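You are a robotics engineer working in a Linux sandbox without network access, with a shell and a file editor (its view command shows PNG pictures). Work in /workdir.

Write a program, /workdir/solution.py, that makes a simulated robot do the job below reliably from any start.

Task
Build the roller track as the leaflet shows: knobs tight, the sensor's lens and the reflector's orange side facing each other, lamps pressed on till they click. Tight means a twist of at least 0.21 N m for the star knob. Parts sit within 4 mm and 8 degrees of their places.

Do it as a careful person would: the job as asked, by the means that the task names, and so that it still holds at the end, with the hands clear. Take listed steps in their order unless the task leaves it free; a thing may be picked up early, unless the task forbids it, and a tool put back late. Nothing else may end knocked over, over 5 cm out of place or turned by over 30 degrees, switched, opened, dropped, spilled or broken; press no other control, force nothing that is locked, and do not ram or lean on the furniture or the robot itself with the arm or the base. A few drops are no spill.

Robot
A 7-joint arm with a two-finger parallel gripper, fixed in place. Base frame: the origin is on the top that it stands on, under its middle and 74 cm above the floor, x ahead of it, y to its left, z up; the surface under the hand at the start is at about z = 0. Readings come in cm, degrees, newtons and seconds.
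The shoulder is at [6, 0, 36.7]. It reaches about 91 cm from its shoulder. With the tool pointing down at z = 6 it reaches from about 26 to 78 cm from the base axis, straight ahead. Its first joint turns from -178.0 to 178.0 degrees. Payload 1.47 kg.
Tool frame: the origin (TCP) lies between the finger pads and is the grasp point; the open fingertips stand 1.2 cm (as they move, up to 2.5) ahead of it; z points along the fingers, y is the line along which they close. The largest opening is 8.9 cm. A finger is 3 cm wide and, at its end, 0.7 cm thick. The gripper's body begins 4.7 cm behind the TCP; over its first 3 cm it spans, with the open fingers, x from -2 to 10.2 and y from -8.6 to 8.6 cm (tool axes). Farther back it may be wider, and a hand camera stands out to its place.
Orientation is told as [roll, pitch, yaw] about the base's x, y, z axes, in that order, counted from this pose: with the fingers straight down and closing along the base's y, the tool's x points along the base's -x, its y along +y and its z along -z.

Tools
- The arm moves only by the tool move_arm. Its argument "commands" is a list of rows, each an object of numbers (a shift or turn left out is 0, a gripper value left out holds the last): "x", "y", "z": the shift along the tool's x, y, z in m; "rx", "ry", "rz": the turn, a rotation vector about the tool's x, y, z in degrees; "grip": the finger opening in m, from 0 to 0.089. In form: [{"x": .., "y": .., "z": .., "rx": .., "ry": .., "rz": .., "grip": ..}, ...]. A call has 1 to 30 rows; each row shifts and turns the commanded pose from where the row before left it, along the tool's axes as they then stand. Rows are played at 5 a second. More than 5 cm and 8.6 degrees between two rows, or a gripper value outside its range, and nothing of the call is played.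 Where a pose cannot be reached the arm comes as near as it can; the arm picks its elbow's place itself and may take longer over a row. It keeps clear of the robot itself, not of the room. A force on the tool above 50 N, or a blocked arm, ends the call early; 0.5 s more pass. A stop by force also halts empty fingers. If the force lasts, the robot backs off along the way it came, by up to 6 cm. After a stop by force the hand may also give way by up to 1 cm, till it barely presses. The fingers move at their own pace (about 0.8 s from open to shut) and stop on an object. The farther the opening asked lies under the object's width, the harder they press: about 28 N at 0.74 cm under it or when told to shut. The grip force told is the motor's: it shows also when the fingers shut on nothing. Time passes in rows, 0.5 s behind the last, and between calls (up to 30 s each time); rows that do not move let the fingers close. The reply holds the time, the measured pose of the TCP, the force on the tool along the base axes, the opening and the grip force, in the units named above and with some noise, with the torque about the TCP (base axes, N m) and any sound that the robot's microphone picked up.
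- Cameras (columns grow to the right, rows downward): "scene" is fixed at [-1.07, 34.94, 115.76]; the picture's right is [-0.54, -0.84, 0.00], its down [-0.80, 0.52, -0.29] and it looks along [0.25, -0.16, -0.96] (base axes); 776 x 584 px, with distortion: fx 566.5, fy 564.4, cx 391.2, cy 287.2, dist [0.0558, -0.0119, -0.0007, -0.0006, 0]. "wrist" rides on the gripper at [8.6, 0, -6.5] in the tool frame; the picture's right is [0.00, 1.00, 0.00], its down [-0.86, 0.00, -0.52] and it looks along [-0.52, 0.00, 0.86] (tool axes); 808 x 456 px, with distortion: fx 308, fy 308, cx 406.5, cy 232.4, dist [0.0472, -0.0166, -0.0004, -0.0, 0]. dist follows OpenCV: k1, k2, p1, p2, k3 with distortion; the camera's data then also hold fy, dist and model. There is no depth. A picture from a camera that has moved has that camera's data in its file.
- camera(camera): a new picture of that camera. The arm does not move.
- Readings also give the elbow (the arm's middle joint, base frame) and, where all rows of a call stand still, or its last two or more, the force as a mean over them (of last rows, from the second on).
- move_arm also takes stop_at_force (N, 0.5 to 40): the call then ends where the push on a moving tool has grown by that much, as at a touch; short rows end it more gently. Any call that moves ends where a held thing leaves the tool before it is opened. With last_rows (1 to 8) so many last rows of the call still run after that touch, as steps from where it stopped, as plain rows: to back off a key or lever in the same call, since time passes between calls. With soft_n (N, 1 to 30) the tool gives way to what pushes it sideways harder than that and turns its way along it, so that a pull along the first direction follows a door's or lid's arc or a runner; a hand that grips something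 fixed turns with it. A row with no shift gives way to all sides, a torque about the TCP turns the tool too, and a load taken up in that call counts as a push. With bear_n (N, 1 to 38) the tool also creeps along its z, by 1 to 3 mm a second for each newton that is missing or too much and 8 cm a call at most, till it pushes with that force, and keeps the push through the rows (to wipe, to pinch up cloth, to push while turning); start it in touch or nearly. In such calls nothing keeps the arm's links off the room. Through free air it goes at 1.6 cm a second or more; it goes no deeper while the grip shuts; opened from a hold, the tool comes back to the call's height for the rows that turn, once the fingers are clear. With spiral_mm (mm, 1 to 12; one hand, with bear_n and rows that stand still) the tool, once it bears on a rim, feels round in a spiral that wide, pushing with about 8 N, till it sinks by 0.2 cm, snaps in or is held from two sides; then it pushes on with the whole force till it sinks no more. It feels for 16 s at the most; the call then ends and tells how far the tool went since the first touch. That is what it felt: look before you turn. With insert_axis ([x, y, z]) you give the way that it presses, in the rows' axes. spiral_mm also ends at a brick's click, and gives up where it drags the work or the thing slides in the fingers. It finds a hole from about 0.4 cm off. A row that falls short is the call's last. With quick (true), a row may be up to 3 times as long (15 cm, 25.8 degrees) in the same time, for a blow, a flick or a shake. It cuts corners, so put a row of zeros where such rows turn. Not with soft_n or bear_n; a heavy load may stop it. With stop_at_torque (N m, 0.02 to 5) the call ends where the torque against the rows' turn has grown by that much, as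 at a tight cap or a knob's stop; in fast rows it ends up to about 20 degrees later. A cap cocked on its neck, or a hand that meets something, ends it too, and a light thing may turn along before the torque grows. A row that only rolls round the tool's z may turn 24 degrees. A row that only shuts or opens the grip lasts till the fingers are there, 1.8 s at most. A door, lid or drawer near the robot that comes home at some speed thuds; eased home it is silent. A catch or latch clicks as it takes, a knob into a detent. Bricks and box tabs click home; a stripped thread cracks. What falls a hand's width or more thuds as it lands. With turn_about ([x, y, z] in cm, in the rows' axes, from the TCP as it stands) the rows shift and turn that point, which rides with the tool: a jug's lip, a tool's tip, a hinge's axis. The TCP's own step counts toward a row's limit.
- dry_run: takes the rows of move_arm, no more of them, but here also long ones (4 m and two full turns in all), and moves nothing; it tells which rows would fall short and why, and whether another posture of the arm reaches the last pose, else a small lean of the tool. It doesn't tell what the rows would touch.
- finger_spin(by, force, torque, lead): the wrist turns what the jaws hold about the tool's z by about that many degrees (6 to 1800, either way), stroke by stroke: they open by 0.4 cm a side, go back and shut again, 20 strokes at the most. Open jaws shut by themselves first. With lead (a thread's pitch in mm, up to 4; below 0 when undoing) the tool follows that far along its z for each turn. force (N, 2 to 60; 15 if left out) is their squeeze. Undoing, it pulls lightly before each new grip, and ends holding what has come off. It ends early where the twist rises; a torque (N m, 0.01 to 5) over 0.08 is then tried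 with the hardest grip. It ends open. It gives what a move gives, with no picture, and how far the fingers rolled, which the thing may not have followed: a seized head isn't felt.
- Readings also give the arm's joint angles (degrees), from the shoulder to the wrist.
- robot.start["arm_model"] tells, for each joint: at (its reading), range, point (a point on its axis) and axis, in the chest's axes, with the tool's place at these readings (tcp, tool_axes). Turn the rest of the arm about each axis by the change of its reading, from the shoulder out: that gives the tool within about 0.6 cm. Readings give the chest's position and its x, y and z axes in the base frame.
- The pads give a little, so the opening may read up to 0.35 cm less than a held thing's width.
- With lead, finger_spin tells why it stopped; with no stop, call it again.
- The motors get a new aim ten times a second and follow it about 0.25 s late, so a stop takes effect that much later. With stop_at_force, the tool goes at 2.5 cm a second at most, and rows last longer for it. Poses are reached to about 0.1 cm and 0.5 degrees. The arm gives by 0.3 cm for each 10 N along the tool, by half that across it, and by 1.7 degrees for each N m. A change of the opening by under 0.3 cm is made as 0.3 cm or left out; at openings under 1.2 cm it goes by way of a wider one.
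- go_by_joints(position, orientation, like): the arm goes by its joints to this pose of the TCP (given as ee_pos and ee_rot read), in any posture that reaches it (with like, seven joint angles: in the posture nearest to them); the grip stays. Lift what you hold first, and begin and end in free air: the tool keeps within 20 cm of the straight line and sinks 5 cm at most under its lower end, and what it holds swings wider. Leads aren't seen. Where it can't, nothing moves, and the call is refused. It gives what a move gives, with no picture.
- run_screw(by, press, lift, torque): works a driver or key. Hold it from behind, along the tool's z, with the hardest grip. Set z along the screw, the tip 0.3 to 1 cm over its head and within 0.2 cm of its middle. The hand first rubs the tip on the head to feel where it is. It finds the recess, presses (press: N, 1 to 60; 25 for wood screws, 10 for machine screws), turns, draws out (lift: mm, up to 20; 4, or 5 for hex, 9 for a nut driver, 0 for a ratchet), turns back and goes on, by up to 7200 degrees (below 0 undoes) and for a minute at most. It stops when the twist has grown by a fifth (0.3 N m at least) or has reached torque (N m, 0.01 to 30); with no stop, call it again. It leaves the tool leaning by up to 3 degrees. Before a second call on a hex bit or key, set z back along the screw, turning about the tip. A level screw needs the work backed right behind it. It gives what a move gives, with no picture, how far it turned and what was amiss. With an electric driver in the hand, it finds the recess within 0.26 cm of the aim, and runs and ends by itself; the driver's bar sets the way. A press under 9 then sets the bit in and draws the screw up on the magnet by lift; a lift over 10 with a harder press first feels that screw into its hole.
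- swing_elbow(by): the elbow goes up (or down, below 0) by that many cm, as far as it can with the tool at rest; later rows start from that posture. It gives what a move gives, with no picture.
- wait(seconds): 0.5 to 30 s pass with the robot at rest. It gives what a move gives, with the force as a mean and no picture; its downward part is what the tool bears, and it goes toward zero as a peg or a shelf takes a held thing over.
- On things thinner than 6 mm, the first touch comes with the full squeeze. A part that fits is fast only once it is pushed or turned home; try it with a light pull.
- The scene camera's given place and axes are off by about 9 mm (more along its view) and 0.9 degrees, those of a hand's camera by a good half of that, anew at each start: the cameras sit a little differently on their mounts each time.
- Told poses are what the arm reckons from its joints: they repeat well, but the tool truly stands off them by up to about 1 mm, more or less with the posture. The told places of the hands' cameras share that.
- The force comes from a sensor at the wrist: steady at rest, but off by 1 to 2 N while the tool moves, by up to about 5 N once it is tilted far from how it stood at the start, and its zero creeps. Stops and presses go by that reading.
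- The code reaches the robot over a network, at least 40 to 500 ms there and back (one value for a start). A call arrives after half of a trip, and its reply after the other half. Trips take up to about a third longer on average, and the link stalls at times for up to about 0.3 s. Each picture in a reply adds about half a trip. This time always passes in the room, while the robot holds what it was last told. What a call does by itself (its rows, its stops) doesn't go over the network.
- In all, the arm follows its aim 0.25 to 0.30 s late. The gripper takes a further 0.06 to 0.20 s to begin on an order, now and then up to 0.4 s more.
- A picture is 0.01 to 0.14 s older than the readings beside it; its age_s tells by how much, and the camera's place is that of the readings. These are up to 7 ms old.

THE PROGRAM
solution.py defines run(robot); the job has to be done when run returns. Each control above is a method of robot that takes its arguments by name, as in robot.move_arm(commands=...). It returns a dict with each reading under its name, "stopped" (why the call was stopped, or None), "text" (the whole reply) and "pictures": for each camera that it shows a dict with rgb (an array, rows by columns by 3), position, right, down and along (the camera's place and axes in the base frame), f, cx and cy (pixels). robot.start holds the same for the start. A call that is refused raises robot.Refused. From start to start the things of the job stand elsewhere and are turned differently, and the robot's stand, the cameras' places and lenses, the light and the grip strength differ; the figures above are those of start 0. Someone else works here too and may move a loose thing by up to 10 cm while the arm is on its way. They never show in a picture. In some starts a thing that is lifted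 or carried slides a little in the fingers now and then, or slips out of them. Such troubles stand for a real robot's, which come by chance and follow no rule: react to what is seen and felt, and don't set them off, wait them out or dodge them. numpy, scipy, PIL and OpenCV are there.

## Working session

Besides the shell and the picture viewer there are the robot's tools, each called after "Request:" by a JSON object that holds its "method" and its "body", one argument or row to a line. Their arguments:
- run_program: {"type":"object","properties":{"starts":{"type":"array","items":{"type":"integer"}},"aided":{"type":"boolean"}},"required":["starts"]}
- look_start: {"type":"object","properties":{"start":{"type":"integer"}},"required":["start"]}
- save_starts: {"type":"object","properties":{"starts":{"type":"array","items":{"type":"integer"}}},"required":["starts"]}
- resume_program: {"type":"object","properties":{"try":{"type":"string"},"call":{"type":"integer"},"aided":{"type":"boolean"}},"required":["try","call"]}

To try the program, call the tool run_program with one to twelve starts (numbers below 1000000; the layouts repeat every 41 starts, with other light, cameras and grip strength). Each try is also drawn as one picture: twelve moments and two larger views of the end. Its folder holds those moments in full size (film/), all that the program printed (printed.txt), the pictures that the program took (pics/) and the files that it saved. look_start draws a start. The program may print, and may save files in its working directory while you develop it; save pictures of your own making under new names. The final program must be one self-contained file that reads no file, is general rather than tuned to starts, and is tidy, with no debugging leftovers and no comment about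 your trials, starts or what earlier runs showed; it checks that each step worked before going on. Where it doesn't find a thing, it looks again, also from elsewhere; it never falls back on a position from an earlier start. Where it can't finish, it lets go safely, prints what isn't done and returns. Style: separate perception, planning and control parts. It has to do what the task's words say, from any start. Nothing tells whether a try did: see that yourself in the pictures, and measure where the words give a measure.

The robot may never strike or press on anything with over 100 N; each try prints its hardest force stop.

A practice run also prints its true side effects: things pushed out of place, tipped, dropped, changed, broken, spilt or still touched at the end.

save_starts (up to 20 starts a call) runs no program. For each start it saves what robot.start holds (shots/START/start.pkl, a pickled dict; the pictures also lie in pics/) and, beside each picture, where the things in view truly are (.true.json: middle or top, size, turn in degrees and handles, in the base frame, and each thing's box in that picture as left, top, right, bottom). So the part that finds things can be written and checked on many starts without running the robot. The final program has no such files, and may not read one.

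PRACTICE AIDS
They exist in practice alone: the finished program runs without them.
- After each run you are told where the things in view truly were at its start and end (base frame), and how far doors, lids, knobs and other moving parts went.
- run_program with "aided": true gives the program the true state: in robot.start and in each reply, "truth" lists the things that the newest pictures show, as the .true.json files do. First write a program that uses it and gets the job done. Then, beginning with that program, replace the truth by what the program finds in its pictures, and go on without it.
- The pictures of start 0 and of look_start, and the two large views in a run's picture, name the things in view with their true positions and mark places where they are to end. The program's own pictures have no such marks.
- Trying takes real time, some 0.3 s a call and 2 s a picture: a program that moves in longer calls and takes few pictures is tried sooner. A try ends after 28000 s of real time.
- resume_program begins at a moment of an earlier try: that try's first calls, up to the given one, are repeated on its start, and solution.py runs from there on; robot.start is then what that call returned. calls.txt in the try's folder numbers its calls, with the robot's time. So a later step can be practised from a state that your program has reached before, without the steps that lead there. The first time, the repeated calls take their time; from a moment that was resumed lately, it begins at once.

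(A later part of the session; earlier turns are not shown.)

```bash
cd /workdir; ls; wc -l src/*.py; nproc; free -m
```

```text
__pycache__
ba.py
build.py
data
dev.py
ex.py
geo0.py
he0.npy
hooks.py
kin.py
m0.py
m1.py
mont.py
pfit.py
pics
poses0.pkl
probes
py
rect.py
runs
shots
solution.py
src
start0
sub.py
t.py
v
xp.py
    17 src/a_head.py
   256 src/b_geometry.py
   207 src/c_shapes.py
   294 src/d_vision.py
   300 src/e_finding.py
   168 src/f_scene.py
   163 src/g_kinematics.py
   151 src/h_routes.py
   283 src/i_grips.py
    93 src/k_arm.py
   378 src/m_job.py
  2310 total
2
               total        used        free      shared  buff/cache   available
Mem:            3984         362        3499          13         346        3622
Swap:              0           0           0
```

```bash
cd /workdir; cat src/m_job.py
```

```text
# ======================================================================================
# Control: looking, taking, fitting
# ======================================================================================

UNSEEN = union([box((-45, 45), (-70, 70), (0, 14), PLAIN), box((24, 60), (-90, 90), (0, 28), PLAIN), WALL])


class Worker:
    """Carries out looks and moves, and checks each of them."""

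    def __init__(self, robot):
        self.arm = Arm(robot)
        self.scene = self.planner = None
        self.held = self.grip = None
        self.way_out = []
        self.fixed = set()

    def travel(self, goal, obstacles=None):
        """Goes to a posture on a free route, with whatever the hand holds."""
        arm = self.arm
        room = Room(self.scene.obstacles(self.held) if obstacles is None else obstacles)
        load = apply(inverse(self.grip.tool), self.held.kind.points[::3]) if self.held else NO_POINTS
        shunned = []
        for attempt in range(5):
            corners = room.route(arm.joints, goal, arm.opening, load, shunned)
            if corners is None:
                break
            bend = (2.5 if self.held else 6.0) / (1 + attempt)
            stops = [stop for a, b in zip([arm.joints] + corners, corners) for stop in hops(a, b, bend)]
            missed = next((stop for stop in stops if not self.hop(stop, room, load)), None)
            if missed is None:
                return
            shunned.append((arm.joints + missed) / 2)
        raise Setback('the arm did not get through')

    def hop(self, joints, room, load):
        """Goes to a posture by the joints, else by rows if these stay in free room; tells whether it arrived."""
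        arm, tool = self.arm, tool_at(joints)
        arrived = arm.jump(tool, joints)
        self.check_hold()
        passed = None if arrived else slide(arm.joints, [tool])
        if passed is not None and np.abs(passed[-1] - joints).max() < 45 and room.leeway(passed, arm.opening, load)[0].min() > 1:
            arrived = arm.follow([tool], 2.0, stop_at_force=15)
            self.check_hold()
        return arrived

    def check_hold(self):
        if self.held and self.arm.opening < 0.5 * self.grip.width:
            raise Setback(f'the {self.held.kind.name} slipped out of the fingers')

    def views_from(self, postures_, obstacles=None):
        views = []
        self.arm.grip(WIDE)
        for joints in postures_:
            with contextlib.suppress(Setback):
                self.travel(joints, obstacles)
                views.append(self.arm.look())
        return views

    def survey_views(self, frame, turn=0):
        return self.views_from([posture(tool)[0] for tool in survey_poses(frame, turn)], UNSEEN.at(frame) + PEDESTAL)

    def views_of(self, spot, turn=0):
        room = Room(self.scene.obstacles())
        return self.views_from(viewing_postures(spot, self.arm.seat, room, self.arm.joints, turn))

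    def get_bearings(self, start_pictures):
        """Finds the frame, learns how the hand's camera sits, and takes stock of the bench."""
        overhead = View(start_pictures['scene'], Camera())
        overhead.camera.balance([overhead.rgb])
        frame, score = spot_frame([overhead])
        frame = frame if score > 0.2 else flat_pose(35, 0, 0)
        for attempt in range(4):
            views = self.survey_views(frame, 7 * attempt)
            self.arm.camera.balance([view.rgb for view in views])
            rough, (frame, _) = frame, spot_frame(views)
            if apart(rough, frame)[1] < 15:
                views += self.views_from(calibration_poses(frame), UNSEEN.at(frame) + PEDESTAL)
                frame, score = calibrate(frame, views, self.arm.camera)
                if score > 0.5:
                    self.scene = Scene(frame)
                    self.planner = Planner(self.scene)
                    return self.take_stock(views)
        raise Setback('the frame was not found')

    def take_stock(self, views):
        """Finds the furniture and all loose parts anew; looks closer at those that are in doubt."""
        scene = self.scene
        scene.find_furniture(views)
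        scene.search(views, scene.loose())
        for _ in range(12):
            part = next((part for part in scene.loose() if not part.verified), None)
            if part is None:
                break
            self.look_again([part], part.middle(), older=views)
            if scene.missing(part.kind):
                scene.blanks.append((part.kind, part.middle()))
                scene.search(views, [])

    def look_again(self, parts, spot, older=(), turn=0):
        """Looks about a spot from several sides, to find some parts anew and any that are missing."""
        scene, views = self.scene, self.views_of(spot, turn)
        parts = parts + scene.displaced(views)
        scene.search(views + list(older), parts, spot)
        if any(scene.missing(part.kind) for part in parts) and not older:
            scene.search(views, [], spot, SLOPES)

    def withdraw(self):
        """Leads the hand out of a tight place on the way that was planned for that."""
        way, self.way_out = self.way_out, []
        if way:
            self.arm.follow(way, 0.8, stop_at_force=20 if self.held else 10)

    def approach(self, move):
        """Brings the open fingers about a part, checking by sight on the way; gives the correction to the plan."""
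        arm, scene, part = self.arm, self.scene, move.part
        arm.grip(move.pick.opening)
        self.travel(move.pick.empty_joints)
        planned, view = part.pose, arm.look()
        scene.prepare([view])
        part.pose, score = scene.refitted(part, view)
        far, turn = apart(planned @ pose(part.kind.middle), part.pose @ pose(part.kind.middle))
        strays = scene.strays(view, part)
        if not part.trusted and (score < 0.35 or far > 0.6 or turn > 8):
            part.pose, strays = planned, strays + [part]
        for stray in strays:
            stray.doubted = True
        if strays:
            raise Setback(f'the {strays[0].kind.name} is not where it was', strays)
        correction = part.pose @ inverse(planned)
        way = [correction @ tool for tool in move.pick.empty]
        self.way_out = way[1:]
        if not arm.follow(way[::-1], 0.6, stop_at_force=10):
            self.planner.failures.append(move.pick.tool)
            raise Setback(f'the fingers did not get to the {part.kind.name}', [part])
        return correction

    def grasp(self, move):
        arm, part, grip = self.arm, move.part, move.grip
        correction = self.approach(move)
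        arm.grip(0)
        if not grip.width - max(0.2, 0.15 * grip.width) < arm.opening < grip.width + 0.3:
            self.planner.failures.append(move.pick.tool)
            arm.grip(move.pick.opening)
            raise Setback(f'the fingers did not close on the {part.kind.name}', [part])
        self.held, self.grip = part, grip
        return correction

    def take(self, move):
        arm, correction = self.arm, self.grasp(move)
        lifted = arm.follow([correction @ tool for tool in move.pick.loaded[1:]], 0.6, stop_at_force=15)
        self.check_hold()
        if not lifted:
            self.planner.failures.append(move.pick.tool)
            arm.follow([correction @ move.pick.tool], 0.3, stop_at_force=8)
            self.let_go(move.pick.opening)
            raise Setback(f'the {move.part.kind.name} is caught', [move.part])
        self.way_out = []

    def let_go(self, opening):
        part, self.held = self.held, None
        part.pose, part.doubted, part.trusted = self.arm.tool @ inverse(self.grip.tool), False, False
        self.arm.grip(opening)

    def sight(self):
        """Looks at the part in the fingers and corrects the grip; gives the view."""
        view = self.arm.look()
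        tool, score = self.scene.held_pose(self.held, self.grip, view)
        if score > 0.2:
            point = apply(tool @ inverse(self.grip.tool), self.grip.point)
            self.grip = self.grip._replace(tool=tool, point=point)
        return view

    def line_up(self, move):
        """Brings the held part just over its place, correcting by sight; gives the tool's pose for that place."""
        arm, scene, step, views = self.arm, self.scene, move.step, []
        for height in (HOVER - 3, (step.entry if step else 0) + 1.0, None):
            views.append(self.sight())
            place = move.drop.place
            if step:
                held = self.held.kind.shape.at(arm.tool @ inverse(self.grip.tool))
                place = scene.frame_near(step, views[-1:], held) @ inverse(scene.frame) @ place
            tool = place @ self.grip.tool
            there = arm.follow([shifted(tool, Z * (height or (step.entry if step else 0) + 0.8))], 0.6, stop_at_force=10)
            self.check_hold()
            if not there:
                self.planner.failures.append(move.drop.tool)
                raise Setback(f'the {self.held.kind.name} did not get to its place')
        return tool

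    def lower(self, tool):
        """Lowers the held part till it bears; gives how far it then is above its place."""
        self.arm.follow([shifted(tool, -0.5 * Z)], 0.15, stop_at_force=7)
        self.check_hold()
        return self.arm.tool[2, 3] - tool[2, 3]

    def fix(self, step, tool):
        """Lays, screws or clicks the held part into its place; tells whether it went in."""
        arm = self.arm
        arm.latched = False
        above = self.lower(tool)
        if step.fixing == 'screwed':
            if above > step.entry + 0.3:
                return False
            if any(arm.screw(1080, KNOB_TORQUE, KNOB_LEAD) for _ in range(4)):
                self.fixed.add(step)
            return True
        if above > 0.33:
            arm.feel(3 if step.fixing == 'clicked' else 4)
            self.check_hold()
        seated = arm.tool[2, 3] - tool[2, 3] < 0.33
        return self.click(step) if seated and step.fixing == 'clicked' else seated

    def click(self, step):
        """Presses the held lamp home and listens for it. One that stays silent is eased off and pressed again."""
        arm = self.arm
        for _ in range(2):
            arm.push(LAMP_PUSH)
            arm.push(2)
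            self.check_hold()
            if arm.latched:
                self.fixed.add(step)
                return True
            arm.follow([shifted(arm.aim, 0.45 * Z)], 0.15)
        return False

    def deliver(self, move):
        """Carries the held part to the bench or into the track, lets go and checks by sight."""
        arm, step = self.arm, move.step
        self.travel(move.drop.loaded_joints)
        for _ in range(3):
            self.way_out = move.drop.loaded[-1:]
            tool = self.line_up(move)
            if self.fix(step, tool) if step else self.lower(tool) < 0.6:
                return self.leave(move)
            self.way_out = [shifted(arm.aim, Z * (move.drop.loaded[-1][2, 3] - arm.aim[2, 3]))]
            self.withdraw()
            self.check_hold()
        self.planner.failures.append(move.drop.tool)
        raise Setback(f'the {move.part.kind.name} does not go in')

    def leave(self, move):
        arm, scene, part, step = self.arm, self.scene, move.part, move.step
        self.let_go(move.drop.opening)
        self.way_out = [arm.aim @ inverse(move.drop.tool) @ tool for tool in move.drop.empty[1:]]
        self.withdraw()
        if step and step.fixing == 'clicked' and not arm.latched:
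            self.fixed.discard(step)
        part.pose, view = move.drop.place, arm.look()
        scene.prepare([view])
        part.pose, score = scene.refitted(part, view)
        if score < 0.3 or (step and not self.is_done(step, part)):
            raise Setback(f'the {part.kind.name} does not sit as it should', [part])
        part.score, part.step, part.clear = max(score, SURE), step, True

    def is_done(self, step, part):
        return sits(step, part.pose, self.scene.frame) and (step.fixing == 'laid' or step in self.fixed)

    def set_down(self):
        """Gets rid of the held part: on the bare bench if it can be, else gently where the hand is."""
        part = self.held
        move = self.planner.set_down(part, self.grip)
        if move:
            with contextlib.suppress(Setback):
                return self.deliver(move)
        if self.held:
            start = self.arm.aim
            self.arm.follow([shifted(start, -start[2, 3] * Z)], 0.3, stop_at_force=7)
            self.let_go(self.grip.width + 1.5)
            self.way_out = [shifted(self.arm.aim, HOVER * Z)]
        self.withdraw()
        raise Setback(f'the {part.kind.name} was left where the hand was', [part])


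# ======================================================================================
# The job
# ======================================================================================

class Job:
    """Works through the leaflet; after a setback it looks again and goes on from what it sees."""

    def __init__(self, robot):
        self.worker = Worker(robot)
        self.start_pictures = robot.start['pictures']
        self.surveys = 0

    def open_steps(self):
        return [step for step in STEPS if not (self.worker.scene and self.worker.scene.fitted(step))]

    def survey(self):
        worker, self.surveys = self.worker, self.surveys + 1
        views = worker.survey_views(worker.scene.frame, (9, -6, 4, -10)[self.surveys % 4])
        worker.take_stock(views)
        worker.scene.search(views, [], None, SLOPES)

    def advance(self, step):
        """Makes one move toward a step."""
        worker, scene, planner = self.worker, self.worker.scene, self.worker.planner
        for part in scene.loose(step.kind):
            far, turn = misfit(step, part.pose, scene.frame)
            if worker.is_done(step, part):
                part.step = step
                return
            move = step.fixing != 'laid' and far < step.entry + 0.3 and turn < 8 and planner.regrip(part, step)
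            if move:
                worker.grasp(move)
                worker.fix(step, worker.arm.aim)
                return worker.leave(move._replace(drop=move.drop._replace(place=scene.frame @ step.place)))
        move = planner.clearing_move() or planner.next_move(step)
        if move is None:
            return self.survey()
        if not move.part.front_known:
            move.part.front_known = True
            return worker.look_again([move.part], move.part.middle(), turn=40)
        worker.take(move)
        worker.deliver(move)

    def recover(self, setback):
        worker, doubtful = self.worker, setback.doubtful
        spot = doubtful[0].middle() if doubtful else None
        if worker.held and worker.arm.opening < 0.5 * worker.grip.width:
            doubtful, spot = [worker.held], worker.arm.tool[:3, 3] * (1, 1, 0) + 2 * Z
            worker.let_go(worker.grip.width + 1.5)
            worker.scene.parts.remove(doubtful[0])
        worker.withdraw()
        if worker.held:
            worker.set_down()
        if doubtful:
            worker.look_again(doubtful, spot)
            if any(worker.scene.missing(part.kind) for part in doubtful):
                self.survey()

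    def attempt(self, action, *arguments):
        """Runs an action, and recovers from it and from the recovery if need be."""
        for _ in range(4):
            try:
                return action(*arguments)
            except Setback as setback:
                print(f'Looking again: {setback}.')
                action, arguments = self.recover, (setback,)

    def build(self):
        self.worker.get_bearings(self.start_pictures)
        if any(map(self.worker.scene.missing, KINDS)):
            self.survey()
        tries = collections.Counter()
        while self.open_steps() and self.surveys < 8:
            step = self.open_steps()[0]
            tries[step] += 1
            if tries[step] > 20:
                break
            self.attempt(self.advance, step)
            if not self.open_steps():
                self.attempt(self.worker.look_again, [], apply(self.worker.scene.frame, (0, 0, 6)))

    def finish(self):
        """Leaves the hand empty and clear of the work, and tells what is not done."""
        worker = self.worker
        with contextlib.suppress(Setback):
            worker.withdraw()
            if worker.held:
                worker.set_down()
        if worker.scene:
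            with contextlib.suppress(Setback):
                worker.travel(calibration_poses(shifted(worker.scene.frame, 8 * Z))[1])
        left = self.open_steps()
        print('Not done: ' + ', '.join(step.name for step in left) + '.' if left else 'The roller track is built.')


def run(robot):
    job = Job(robot)
    try:
        job.build()
    except (Setback, robot.Refused) as trouble:
        print(f'Stopped: {trouble}.')
    job.finish()
```

```bash
cd /workdir; cat src/i_grips.py
```

```text
# ======================================================================================
# Planning: grips, and the stations where parts are taken and left
# ======================================================================================

Grip = collections.namedtuple('Grip', 'tool point width cost')
Station = collections.namedtuple('Station', 'cost place tool opening empty loaded empty_joints loaded_joints')
Move = collections.namedtuple('Move', 'part grip pick drop step')

HOVER = 9.0
LEAST_GAP, AMPLE_GAP = 0.05, 0.45
SLIGHT_TILTS, ALL_TILTS = (0, -12, 12, -25, 25, -40, 40), range(-180, 180, 10)
# Where on the pads the pinched point may lie (the tool's x and z), and the cost of that.
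PAD_SPOTS = [(0, 1.0, 0), (0, 1.75, 0.3), (-0.8, 1.75, 0.7), (0.8, 1.75, 0.7), (-1.2, 2.15, 3), (1.2, 2.15, 3)]
PALM_CORNERS = np.array([(x, y, z) for y in (-1, 1) for x, y, z in
                         ((10.9, 1.4 * y, -6.3), (10.9, 1.4 * y, -10), (2.8, 5.2 * y, -4.7), (-2, 5.2 * y, -4.7))])


def pinches(kind):
    """Where a part can be pinched: point, closing line, way of the fingers, width and cost."""
    if kind in (STEEL_ROLLER, BRAKE_ROLLER):
        return [((0, 0, at), X, Y, 2.5, 0) for at in (0, -2, 2, -4, 4, -5.5, 5.5)]
    if kind is END_STOP:
        return [((0, at, 2.2), X, -Z, 0.4, 0) for at in (0, -2.5, 2.5)]
    if kind is RAIL:
        return [((2.1, at, height), X, -Z, 0.3, cost) for at in (0, -3, 3, -5.5, 5.5, -8, 8, -11, 11)
                for height, cost in ((1.4, 0), (1.8, 1.5))]
    if kind is KNOB:
        return [((0, 0, 3.25), X, -Z, 3.0, 0), ((0, 0, 1.1), X, -Z, 1.62, 1.5)]
    if kind in (SENSOR, REFLECTOR):
        return [(((kind.middle @ line) * line + 6.5 * Z), line, -Z, kind.size @ line, cost)
                for line, cost in ((Y, 0), (X, 0.5))] + [((0, 0, 3.2), line, -Z, 0.96, 3) for line in (X, Y)]
    return [((0, 0, 2.2), X, -Z, 3.7, 0)]


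@functools.lru_cache(maxsize=None)
def grips(kind):
    """All ways to hold a kind of part. A rail is best held off its middle, where the camera sees a hole."""
    found = []
    for (point, line, way, width, cost), side, tilt, (x, z, spot_cost) in itertools.product(
            pinches(kind), (1, -1), SLIGHT_TILTS if kind.bar else ALL_TILTS, PAD_SPOTS):
        axes = np.c_[np.cross(side * line, way), side * line, way] @ spin(1, tilt)
        tool = pose(point - axes @ (x, 0, z), axes)
        hand = np.r_[finger_skin(round(width + 0.15, 1), 0.5), PALM_SKIN]
        if (side > 0 or kind.bar or not kind.round) and kind.shape.distance(apply(tool, hand), 0.5).min() > 0:
            lever = (kind.middle - point) @ axes[:, 0] + (5.5 if kind is RAIL else 0)
            found.append(Grip(tool, np.array(point, float), width, cost + spot_cost + (lever / 2.8) ** 2 * bool(kind.bar)))
    return found


@functools.lru_cache(maxsize=None)
def hand_corners(width):
    """A few points of the hand, opened to go about a width, for a first quick test of the room."""
    opening = round(max(width + 0.75, 1.4), 1)
    return np.r_[finger_shapes(opening)[:6].skin(1.7)[0], PALM_CORNERS]


def suits(grip, step):
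    """Whether a grip can do a step's fixing: turning and pressing need the tool on the part's axis."""
    if step.fixing == 'laid':
        return True
    return np.hypot(*grip.tool[:2, 3]) < 0.05 and (step.fixing == 'clicked' or grip.tool[2, 3] > 4.8)


def like_poses(kind):
    """The turns that leave a part looking the same."""
    spins = [turned(2, turn) for turn in range(0, 360, 10 if kind.round else 180 if kind is END_STOP else 360)]
    return np.array(spins + [turn @ turned(0, 180) for turn in spins if kind.round and kind.bar])


def ways_out(kind, place, room):
    """Ways to lift a part clear, as lists of motions: straight up, else first a little up and aside."""
    points = apply(place, kind.points)
    slack = min(room.gaps(points).min(), 0) - 0.12
    up = [pose(height * Z) for height in np.arange(0.3, HOVER, 0.5)]
    if room.swept(up, points).min() > slack:
        return [[np.eye(4), pose(HOVER * Z)]]
    hub, extent, chance = pose(apply(place, kind.middle)), kind.size.max(), np.random.default_rng(0)
    sidesteps = np.c_[chance.normal(0, 1, (4000, 2)) * chance.choice((1.5, 4, 0.4 * extent), (4000, 1)),
                      chance.choice((0, 0, 8, 30), 4000) * chance.normal(0, 1, 4000), chance.choice((0.4, 1, 1.7, 2.4), 4000)]
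    sidesteps = sidesteps[np.argsort(length(sidesteps * (1, 1, extent / 110, 1)))]
    found = []
    for batch in np.split(sidesteps, 40):
        ends = np.array([hub @ flat_pose(*sidestep) @ inverse(hub) for sidestep in batch])
        for height in (0, 2, 4, 1, 3, 5, 7):
            ends = ends[room.swept(pose(height * Z) @ ends, points, 0.5) > 0.3] if len(ends) else ends
        for end in ends:
            way = [np.eye(4), pose(end[2, 3] * Z), end, shifted(end, HOVER * Z)]
            poses = [step @ inverse(hub) for step in along([motion @ hub for motion in way], 0.4)]
            if all(apart(end @ hub, other[2] @ hub)[0] > 1.5 for other in found) and room.swept(poses, points, 0.5).min() > slack:
                found.append(way)
        if len(found) >= 5:
            break
    return found[:5]


class Site:
    """One end of a move: the poses that the part may have there, and the room about them."""

    def __init__(self, kind, places, costs, obstacles, failures, ways=None, lean=62):
        alike = like_poses(kind)
        self.kind, self.room, self.failures, self.lean = kind, Room(obstacles), failures, lean
        self.places = (np.array(places)[:, None] @ alike).reshape(-1, 4, 4)
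        self.costs = np.repeat(costs, len(alike))
        self.ways = [[np.eye(4), pose(HOVER * Z)]] if ways is None else ways

    def prospects(self, grip):
        """A lower bound on the cost of each pose with a grip; endless where the hand would meet the bench."""
        tools = self.places @ grip.tool
        lean, roll = np.degrees([np.arccos(np.clip(-tools[:, 2, 2], -1, 1)), np.arcsin(np.clip(tools[:, 2, 1], -1, 1))])
        tips = [(x, y * (grip.width / 2 + 0.65), hand_tip(grip.width)) for x in (-1.55, 1.55) for y in (-1, 1)]
        above = [(tools[:, 2, :3] @ np.transpose(points)).min(1) + tools[:, 2, 3] for points in (tips, PALM_CORNERS)]
        costs = self.costs + (lean / 22) ** 2 + (roll / 20) ** 2 + 0.5 * (1 - (tools[:, :2, 0] * unit(tools[:, :2, 3])).sum(1))
        for failure in self.failures:
            costs = costs + 4 * ((length(tools[:, :3, 3] - failure[:3, 3]) < 1.5)
                                 & ((tools[:, :3, :3] * failure[:3, :3]).sum((1, 2)) > 2.9))
        return np.where((lean < self.lean) & (above[0] > 0.1) & (above[1] > 0.8), costs, np.inf)

    def best_station(self, grip, bound=np.inf, near=None):
        prospects, best = self.prospects(grip), None
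        order = np.argsort(prospects)[:60]
        order = order[prospects[order] + 1.0 < bound]
        if len(order):
            order = order[self.room.swept(self.places[order] @ grip.tool, hand_corners(grip.width), 0.5) > LEAST_GAP]
        for i in order:
            if not prospects[i] + 1.0 < bound:
                break
            station = self.station(self.places[i], grip, prospects[i], bound, near)
            if station:
                best, bound = station, station.cost
        return best

    def any_station(self):
        """Some place and way to take the part here, or None."""
        options = sorted(grips(self.kind), key=lambda grip: grip.cost + self.prospects(grip).min()) if self.ways else []
        return next(filter(None, map(self.best_station, options)), None)

    def station(self, place, grip, cost, bound, near):
        tool = place @ grip.tool
        if self.room.hand_gap([tool], grip.width) < LEAST_GAP:
            return None
        options = [(joints, effort / 3) for joints, effort in easy_postures(tool, near) if cost + effort / 3 < bound]
        if not options:
            return None
        gap, opening, empty = self.empty_way(place, tool, grip.width)
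        ways = ([motion @ tool for motion in way] for way in self.ways if gap > LEAST_GAP)
        loaded = next((way for way in ways if self.room.hand_gap(along(way), grip.width) > LEAST_GAP), None)
        cost += (max(AMPLE_GAP - gap, 0) / 0.17) ** 2
        for joints, effort in options:
            if loaded and cost + effort < bound:
                passed = [slide(joints, way[1:]) for way in (empty, loaded)]
                if all(postures_ is not None and self.room.limb_gaps(postures_).min() > 1 for postures_ in passed):
                    return Station(cost + effort, place, tool, opening, empty, loaded, passed[0][-1], passed[1][-1])
        return None

    def empty_way(self, place, tool, width):
        """The roomiest way for the open hand away from a part: its least gap, the opening and the poses."""
        room, back = Room(self.room.obstacles + self.kind.shape.at(place)), -tool[:3, 2]
        ways = [[back * HOVER]] if back[2] > 0.999 else [[back * HOVER], [Z * HOVER], [back * 3.5, back * 3.5 + Z * 7]]
        best = (-np.inf, None, None)
        for opening in sorted({max(width + spare, 1.4) for spare in (1.8, 1.2, 0.75)}, reverse=True):
            there = min(room.hand_gap([tool], opening), AMPLE_GAP)
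            for way in ways:
                if there > max(best[0], LEAST_GAP) + 0.02:
                    path = [tool] + [shifted(tool, by) for by in way]
                    if room.hand_gap(path[-1:], opening) < 0.95:
                        path.append(shifted(path[-1], 5 * Z))
                    gap = min(room.hand_gap(along(path), opening), AMPLE_GAP)
                    best = (gap, opening, path) if gap > best[0] else best
        return best


class Planner:
    """Chooses the next move toward a step: the fitting itself, a regrip on the bench, or making room."""

    def __init__(self, scene):
        self.scene = scene
        self.failures = []

    def source(self, part, *without, extra=None):
        obstacles = self.scene.obstacles(part, *without)
        obstacles = obstacles if extra is None else obstacles + extra
        return Site(part.kind, [part.pose], [0.0], obstacles, self.failures, ways_out(part.kind, part.pose, Room(obstacles)))

    def destination(self, part, step, *without):
        return Site(step.kind, [self.scene.frame @ step.place], [0.0], self.scene.obstacles(part, *without), self.failures,
                    lean=step.lean)

    def parking(self, part, rests):
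        """A site on the bare bench, in easy reach and well away from other things."""
        kind, frame = part.kind, self.scene.frame
        obstacles, plot = self.scene.obstacles(part), Plot(frame, *BENCH)
        cells = plot.cells[::2, ::2]
        taken = (obstacles + TRACK.at(frame)).distance(apply(frame, cells[:, :, None] + np.outer((0.5, 7.0), Z)), 0.8) < 0.7
        free = np.minimum(ndimage.distance_transform_edt(~taken.any(2)), 2 * (BENCH - np.abs(cells[..., :2])).min(2) - 3)
        turns = np.array([turned(2, yaw) @ rest for rest in rests
                          for yaw in range(0, 360, 360 if kind.round and abs(rest[2, 2]) > 0.9 else 30)])
        places = np.repeat(turns[None], cells[::3, ::3, 0].size, 0)
        places[..., :3, 3] += cells[::3, ::3].reshape(-1, 1, 3)
        places = places.reshape(-1, 4, 4)
        points = places[:, None, :3, 3] + kind.points[::len(kind.points) // 24] @ np.swapaxes(places[:, :3, :3], 1, 2)
        free = ndimage.map_coordinates(free, np.moveaxis(points[..., :2] + BENCH, -1, 0), order=1).min(1)
        places = frame @ places
        costs = (((length(places[:, :2, 3]) - 48) / 11) ** 2 + length(places[:, :3, 3] - part.middle()) / 25
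                 + (not kind.bar) * np.maximum(dot(places[:, :2, 2], unit(places[:, :2, 3])), 0))
        costs = np.where(free > 2.5, costs + (np.maximum(9 - free, 0) / 2.5) ** 2, np.inf)
        best = np.argsort(costs)[:10 if len(turns) == 1 else 70]
        return Site(kind, places[best], costs[best] - costs[best[0]], obstacles, self.failures)

    def transfer(self, part, source, target, step=None):
        """The cheapest move of a part between two sites, or None."""
        options = [(grip, source.prospects(grip).min()) for grip in grips(part.kind) if step is None or suits(grip, step)]
        options = [(grip, here, target.prospects(grip).min()) for grip, here in options if here < np.inf and source.ways]
        best, bound = None, np.inf
        for grip, here, there in sorted(options, key=lambda option: option[0].cost + option[1] + option[2]):
            if not grip.cost + here + there + 2.0 < bound:
                break
            pick = source.best_station(grip, bound - grip.cost - there)
            drop = pick and target.best_station(grip, bound - grip.cost - pick.cost)
            if drop:
                best, bound = Move(part, grip, pick, drop, step), grip.cost + pick.cost + drop.cost
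        if best and abs(best.pick.loaded_joints[4] - best.drop.loaded_joints[4]) > 100:
            alike = source.best_station(best.grip, best.pick.cost + 3, best.drop.loaded_joints)
            best = best._replace(pick=alike or best.pick)
        return best

    def put_aside(self, part, source=None):
        """A move of a part to the bare bench: upright if it can be, else on its side, else as it is."""
        source, rests = source or self.source(part), part.kind.rests
        choices = [rests[:1]] if part.kind.bar else [rests[:1], rests[1:-1], rests[-1:]]
        return next(filter(None, (self.transfer(part, source, self.parking(part, choice)) for choice in choices)), None)

    def next_move(self, step):
        scene, goal = self.scene, apply(self.scene.frame, step.place[:3, 3])
        parts = sorted(scene.loose(step.kind), key=lambda part: length(part.middle() - goal) - 10 * part.score
                       - 100 * (not step.kind.bar and part.pose[2, 2] > 0.9))
        sources = {}
        for part in parts:
            sources[part] = self.source(part)
            move = self.transfer(part, sources[part], self.destination(part, step), step)
            if move:
                return move
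        moves = itertools.chain((self.put_aside(part, sources[part]) for part in parts),
                                (self.make_room(part) for part in parts))
        return next(filter(None, moves), None)

    def make_room(self, part):
        """A move that takes a neighbour out of the way of a part that cannot be picked."""
        points = apply(part.pose, part.kind.points)
        gaps = {other: other.solid().distance(points, 12.0).min() for other in self.scene.loose() if other is not part}
        near = sorted((other for other in gaps if gaps[other] < 11), key=gaps.get)
        decisive = [other for other in near if self.put_aside(part, self.source(part, other))]
        return next(filter(None, map(self.put_aside, decisive or near)), None)

    def in_the_way(self, part):
        """Whether the growing track would cover a loose part or shut it in."""
        track, points = TRACK.at(self.scene.frame), apply(part.pose, part.kind.points)
        local = np.abs(apply(inverse(self.scene.frame), points)[:, :2])
        if (local < (9.0, 20.5)).all(1).mean() > 0.2 or track.distance(points).min() < 0.3:
            return True
        return (local < (19.0, 26.0)).all(1).any() and not self.put_aside(part, self.source(part, extra=track))

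    def clearing_move(self):
        """A move that frees the frame of a loose part, if one is needed and can be made."""
        for part in self.scene.loose():
            if not part.clear:
                move = self.in_the_way(part) and (self.put_aside(part) or self.make_room(part))
                if move:
                    return move
                part.clear = True
        return None

    def regrip(self, part, step):
        """A move that takes a part where it sits in the track, to fix it there."""
        site = Site(part.kind, [part.pose], [0.0], self.scene.obstacles(part), self.failures, [[np.eye(4)] * 2], step.lean)
        return self.transfer(part, site, site, step)

    def set_down(self, part, grip):
        """A move that puts a held part on the bare bench, or None."""
        stations = (self.parking(part, [rest]).best_station(grip) for rest in part.kind.rests)
        drop = next(filter(None, stations), None)
        return drop and Move(part, grip, None, drop, None)
```

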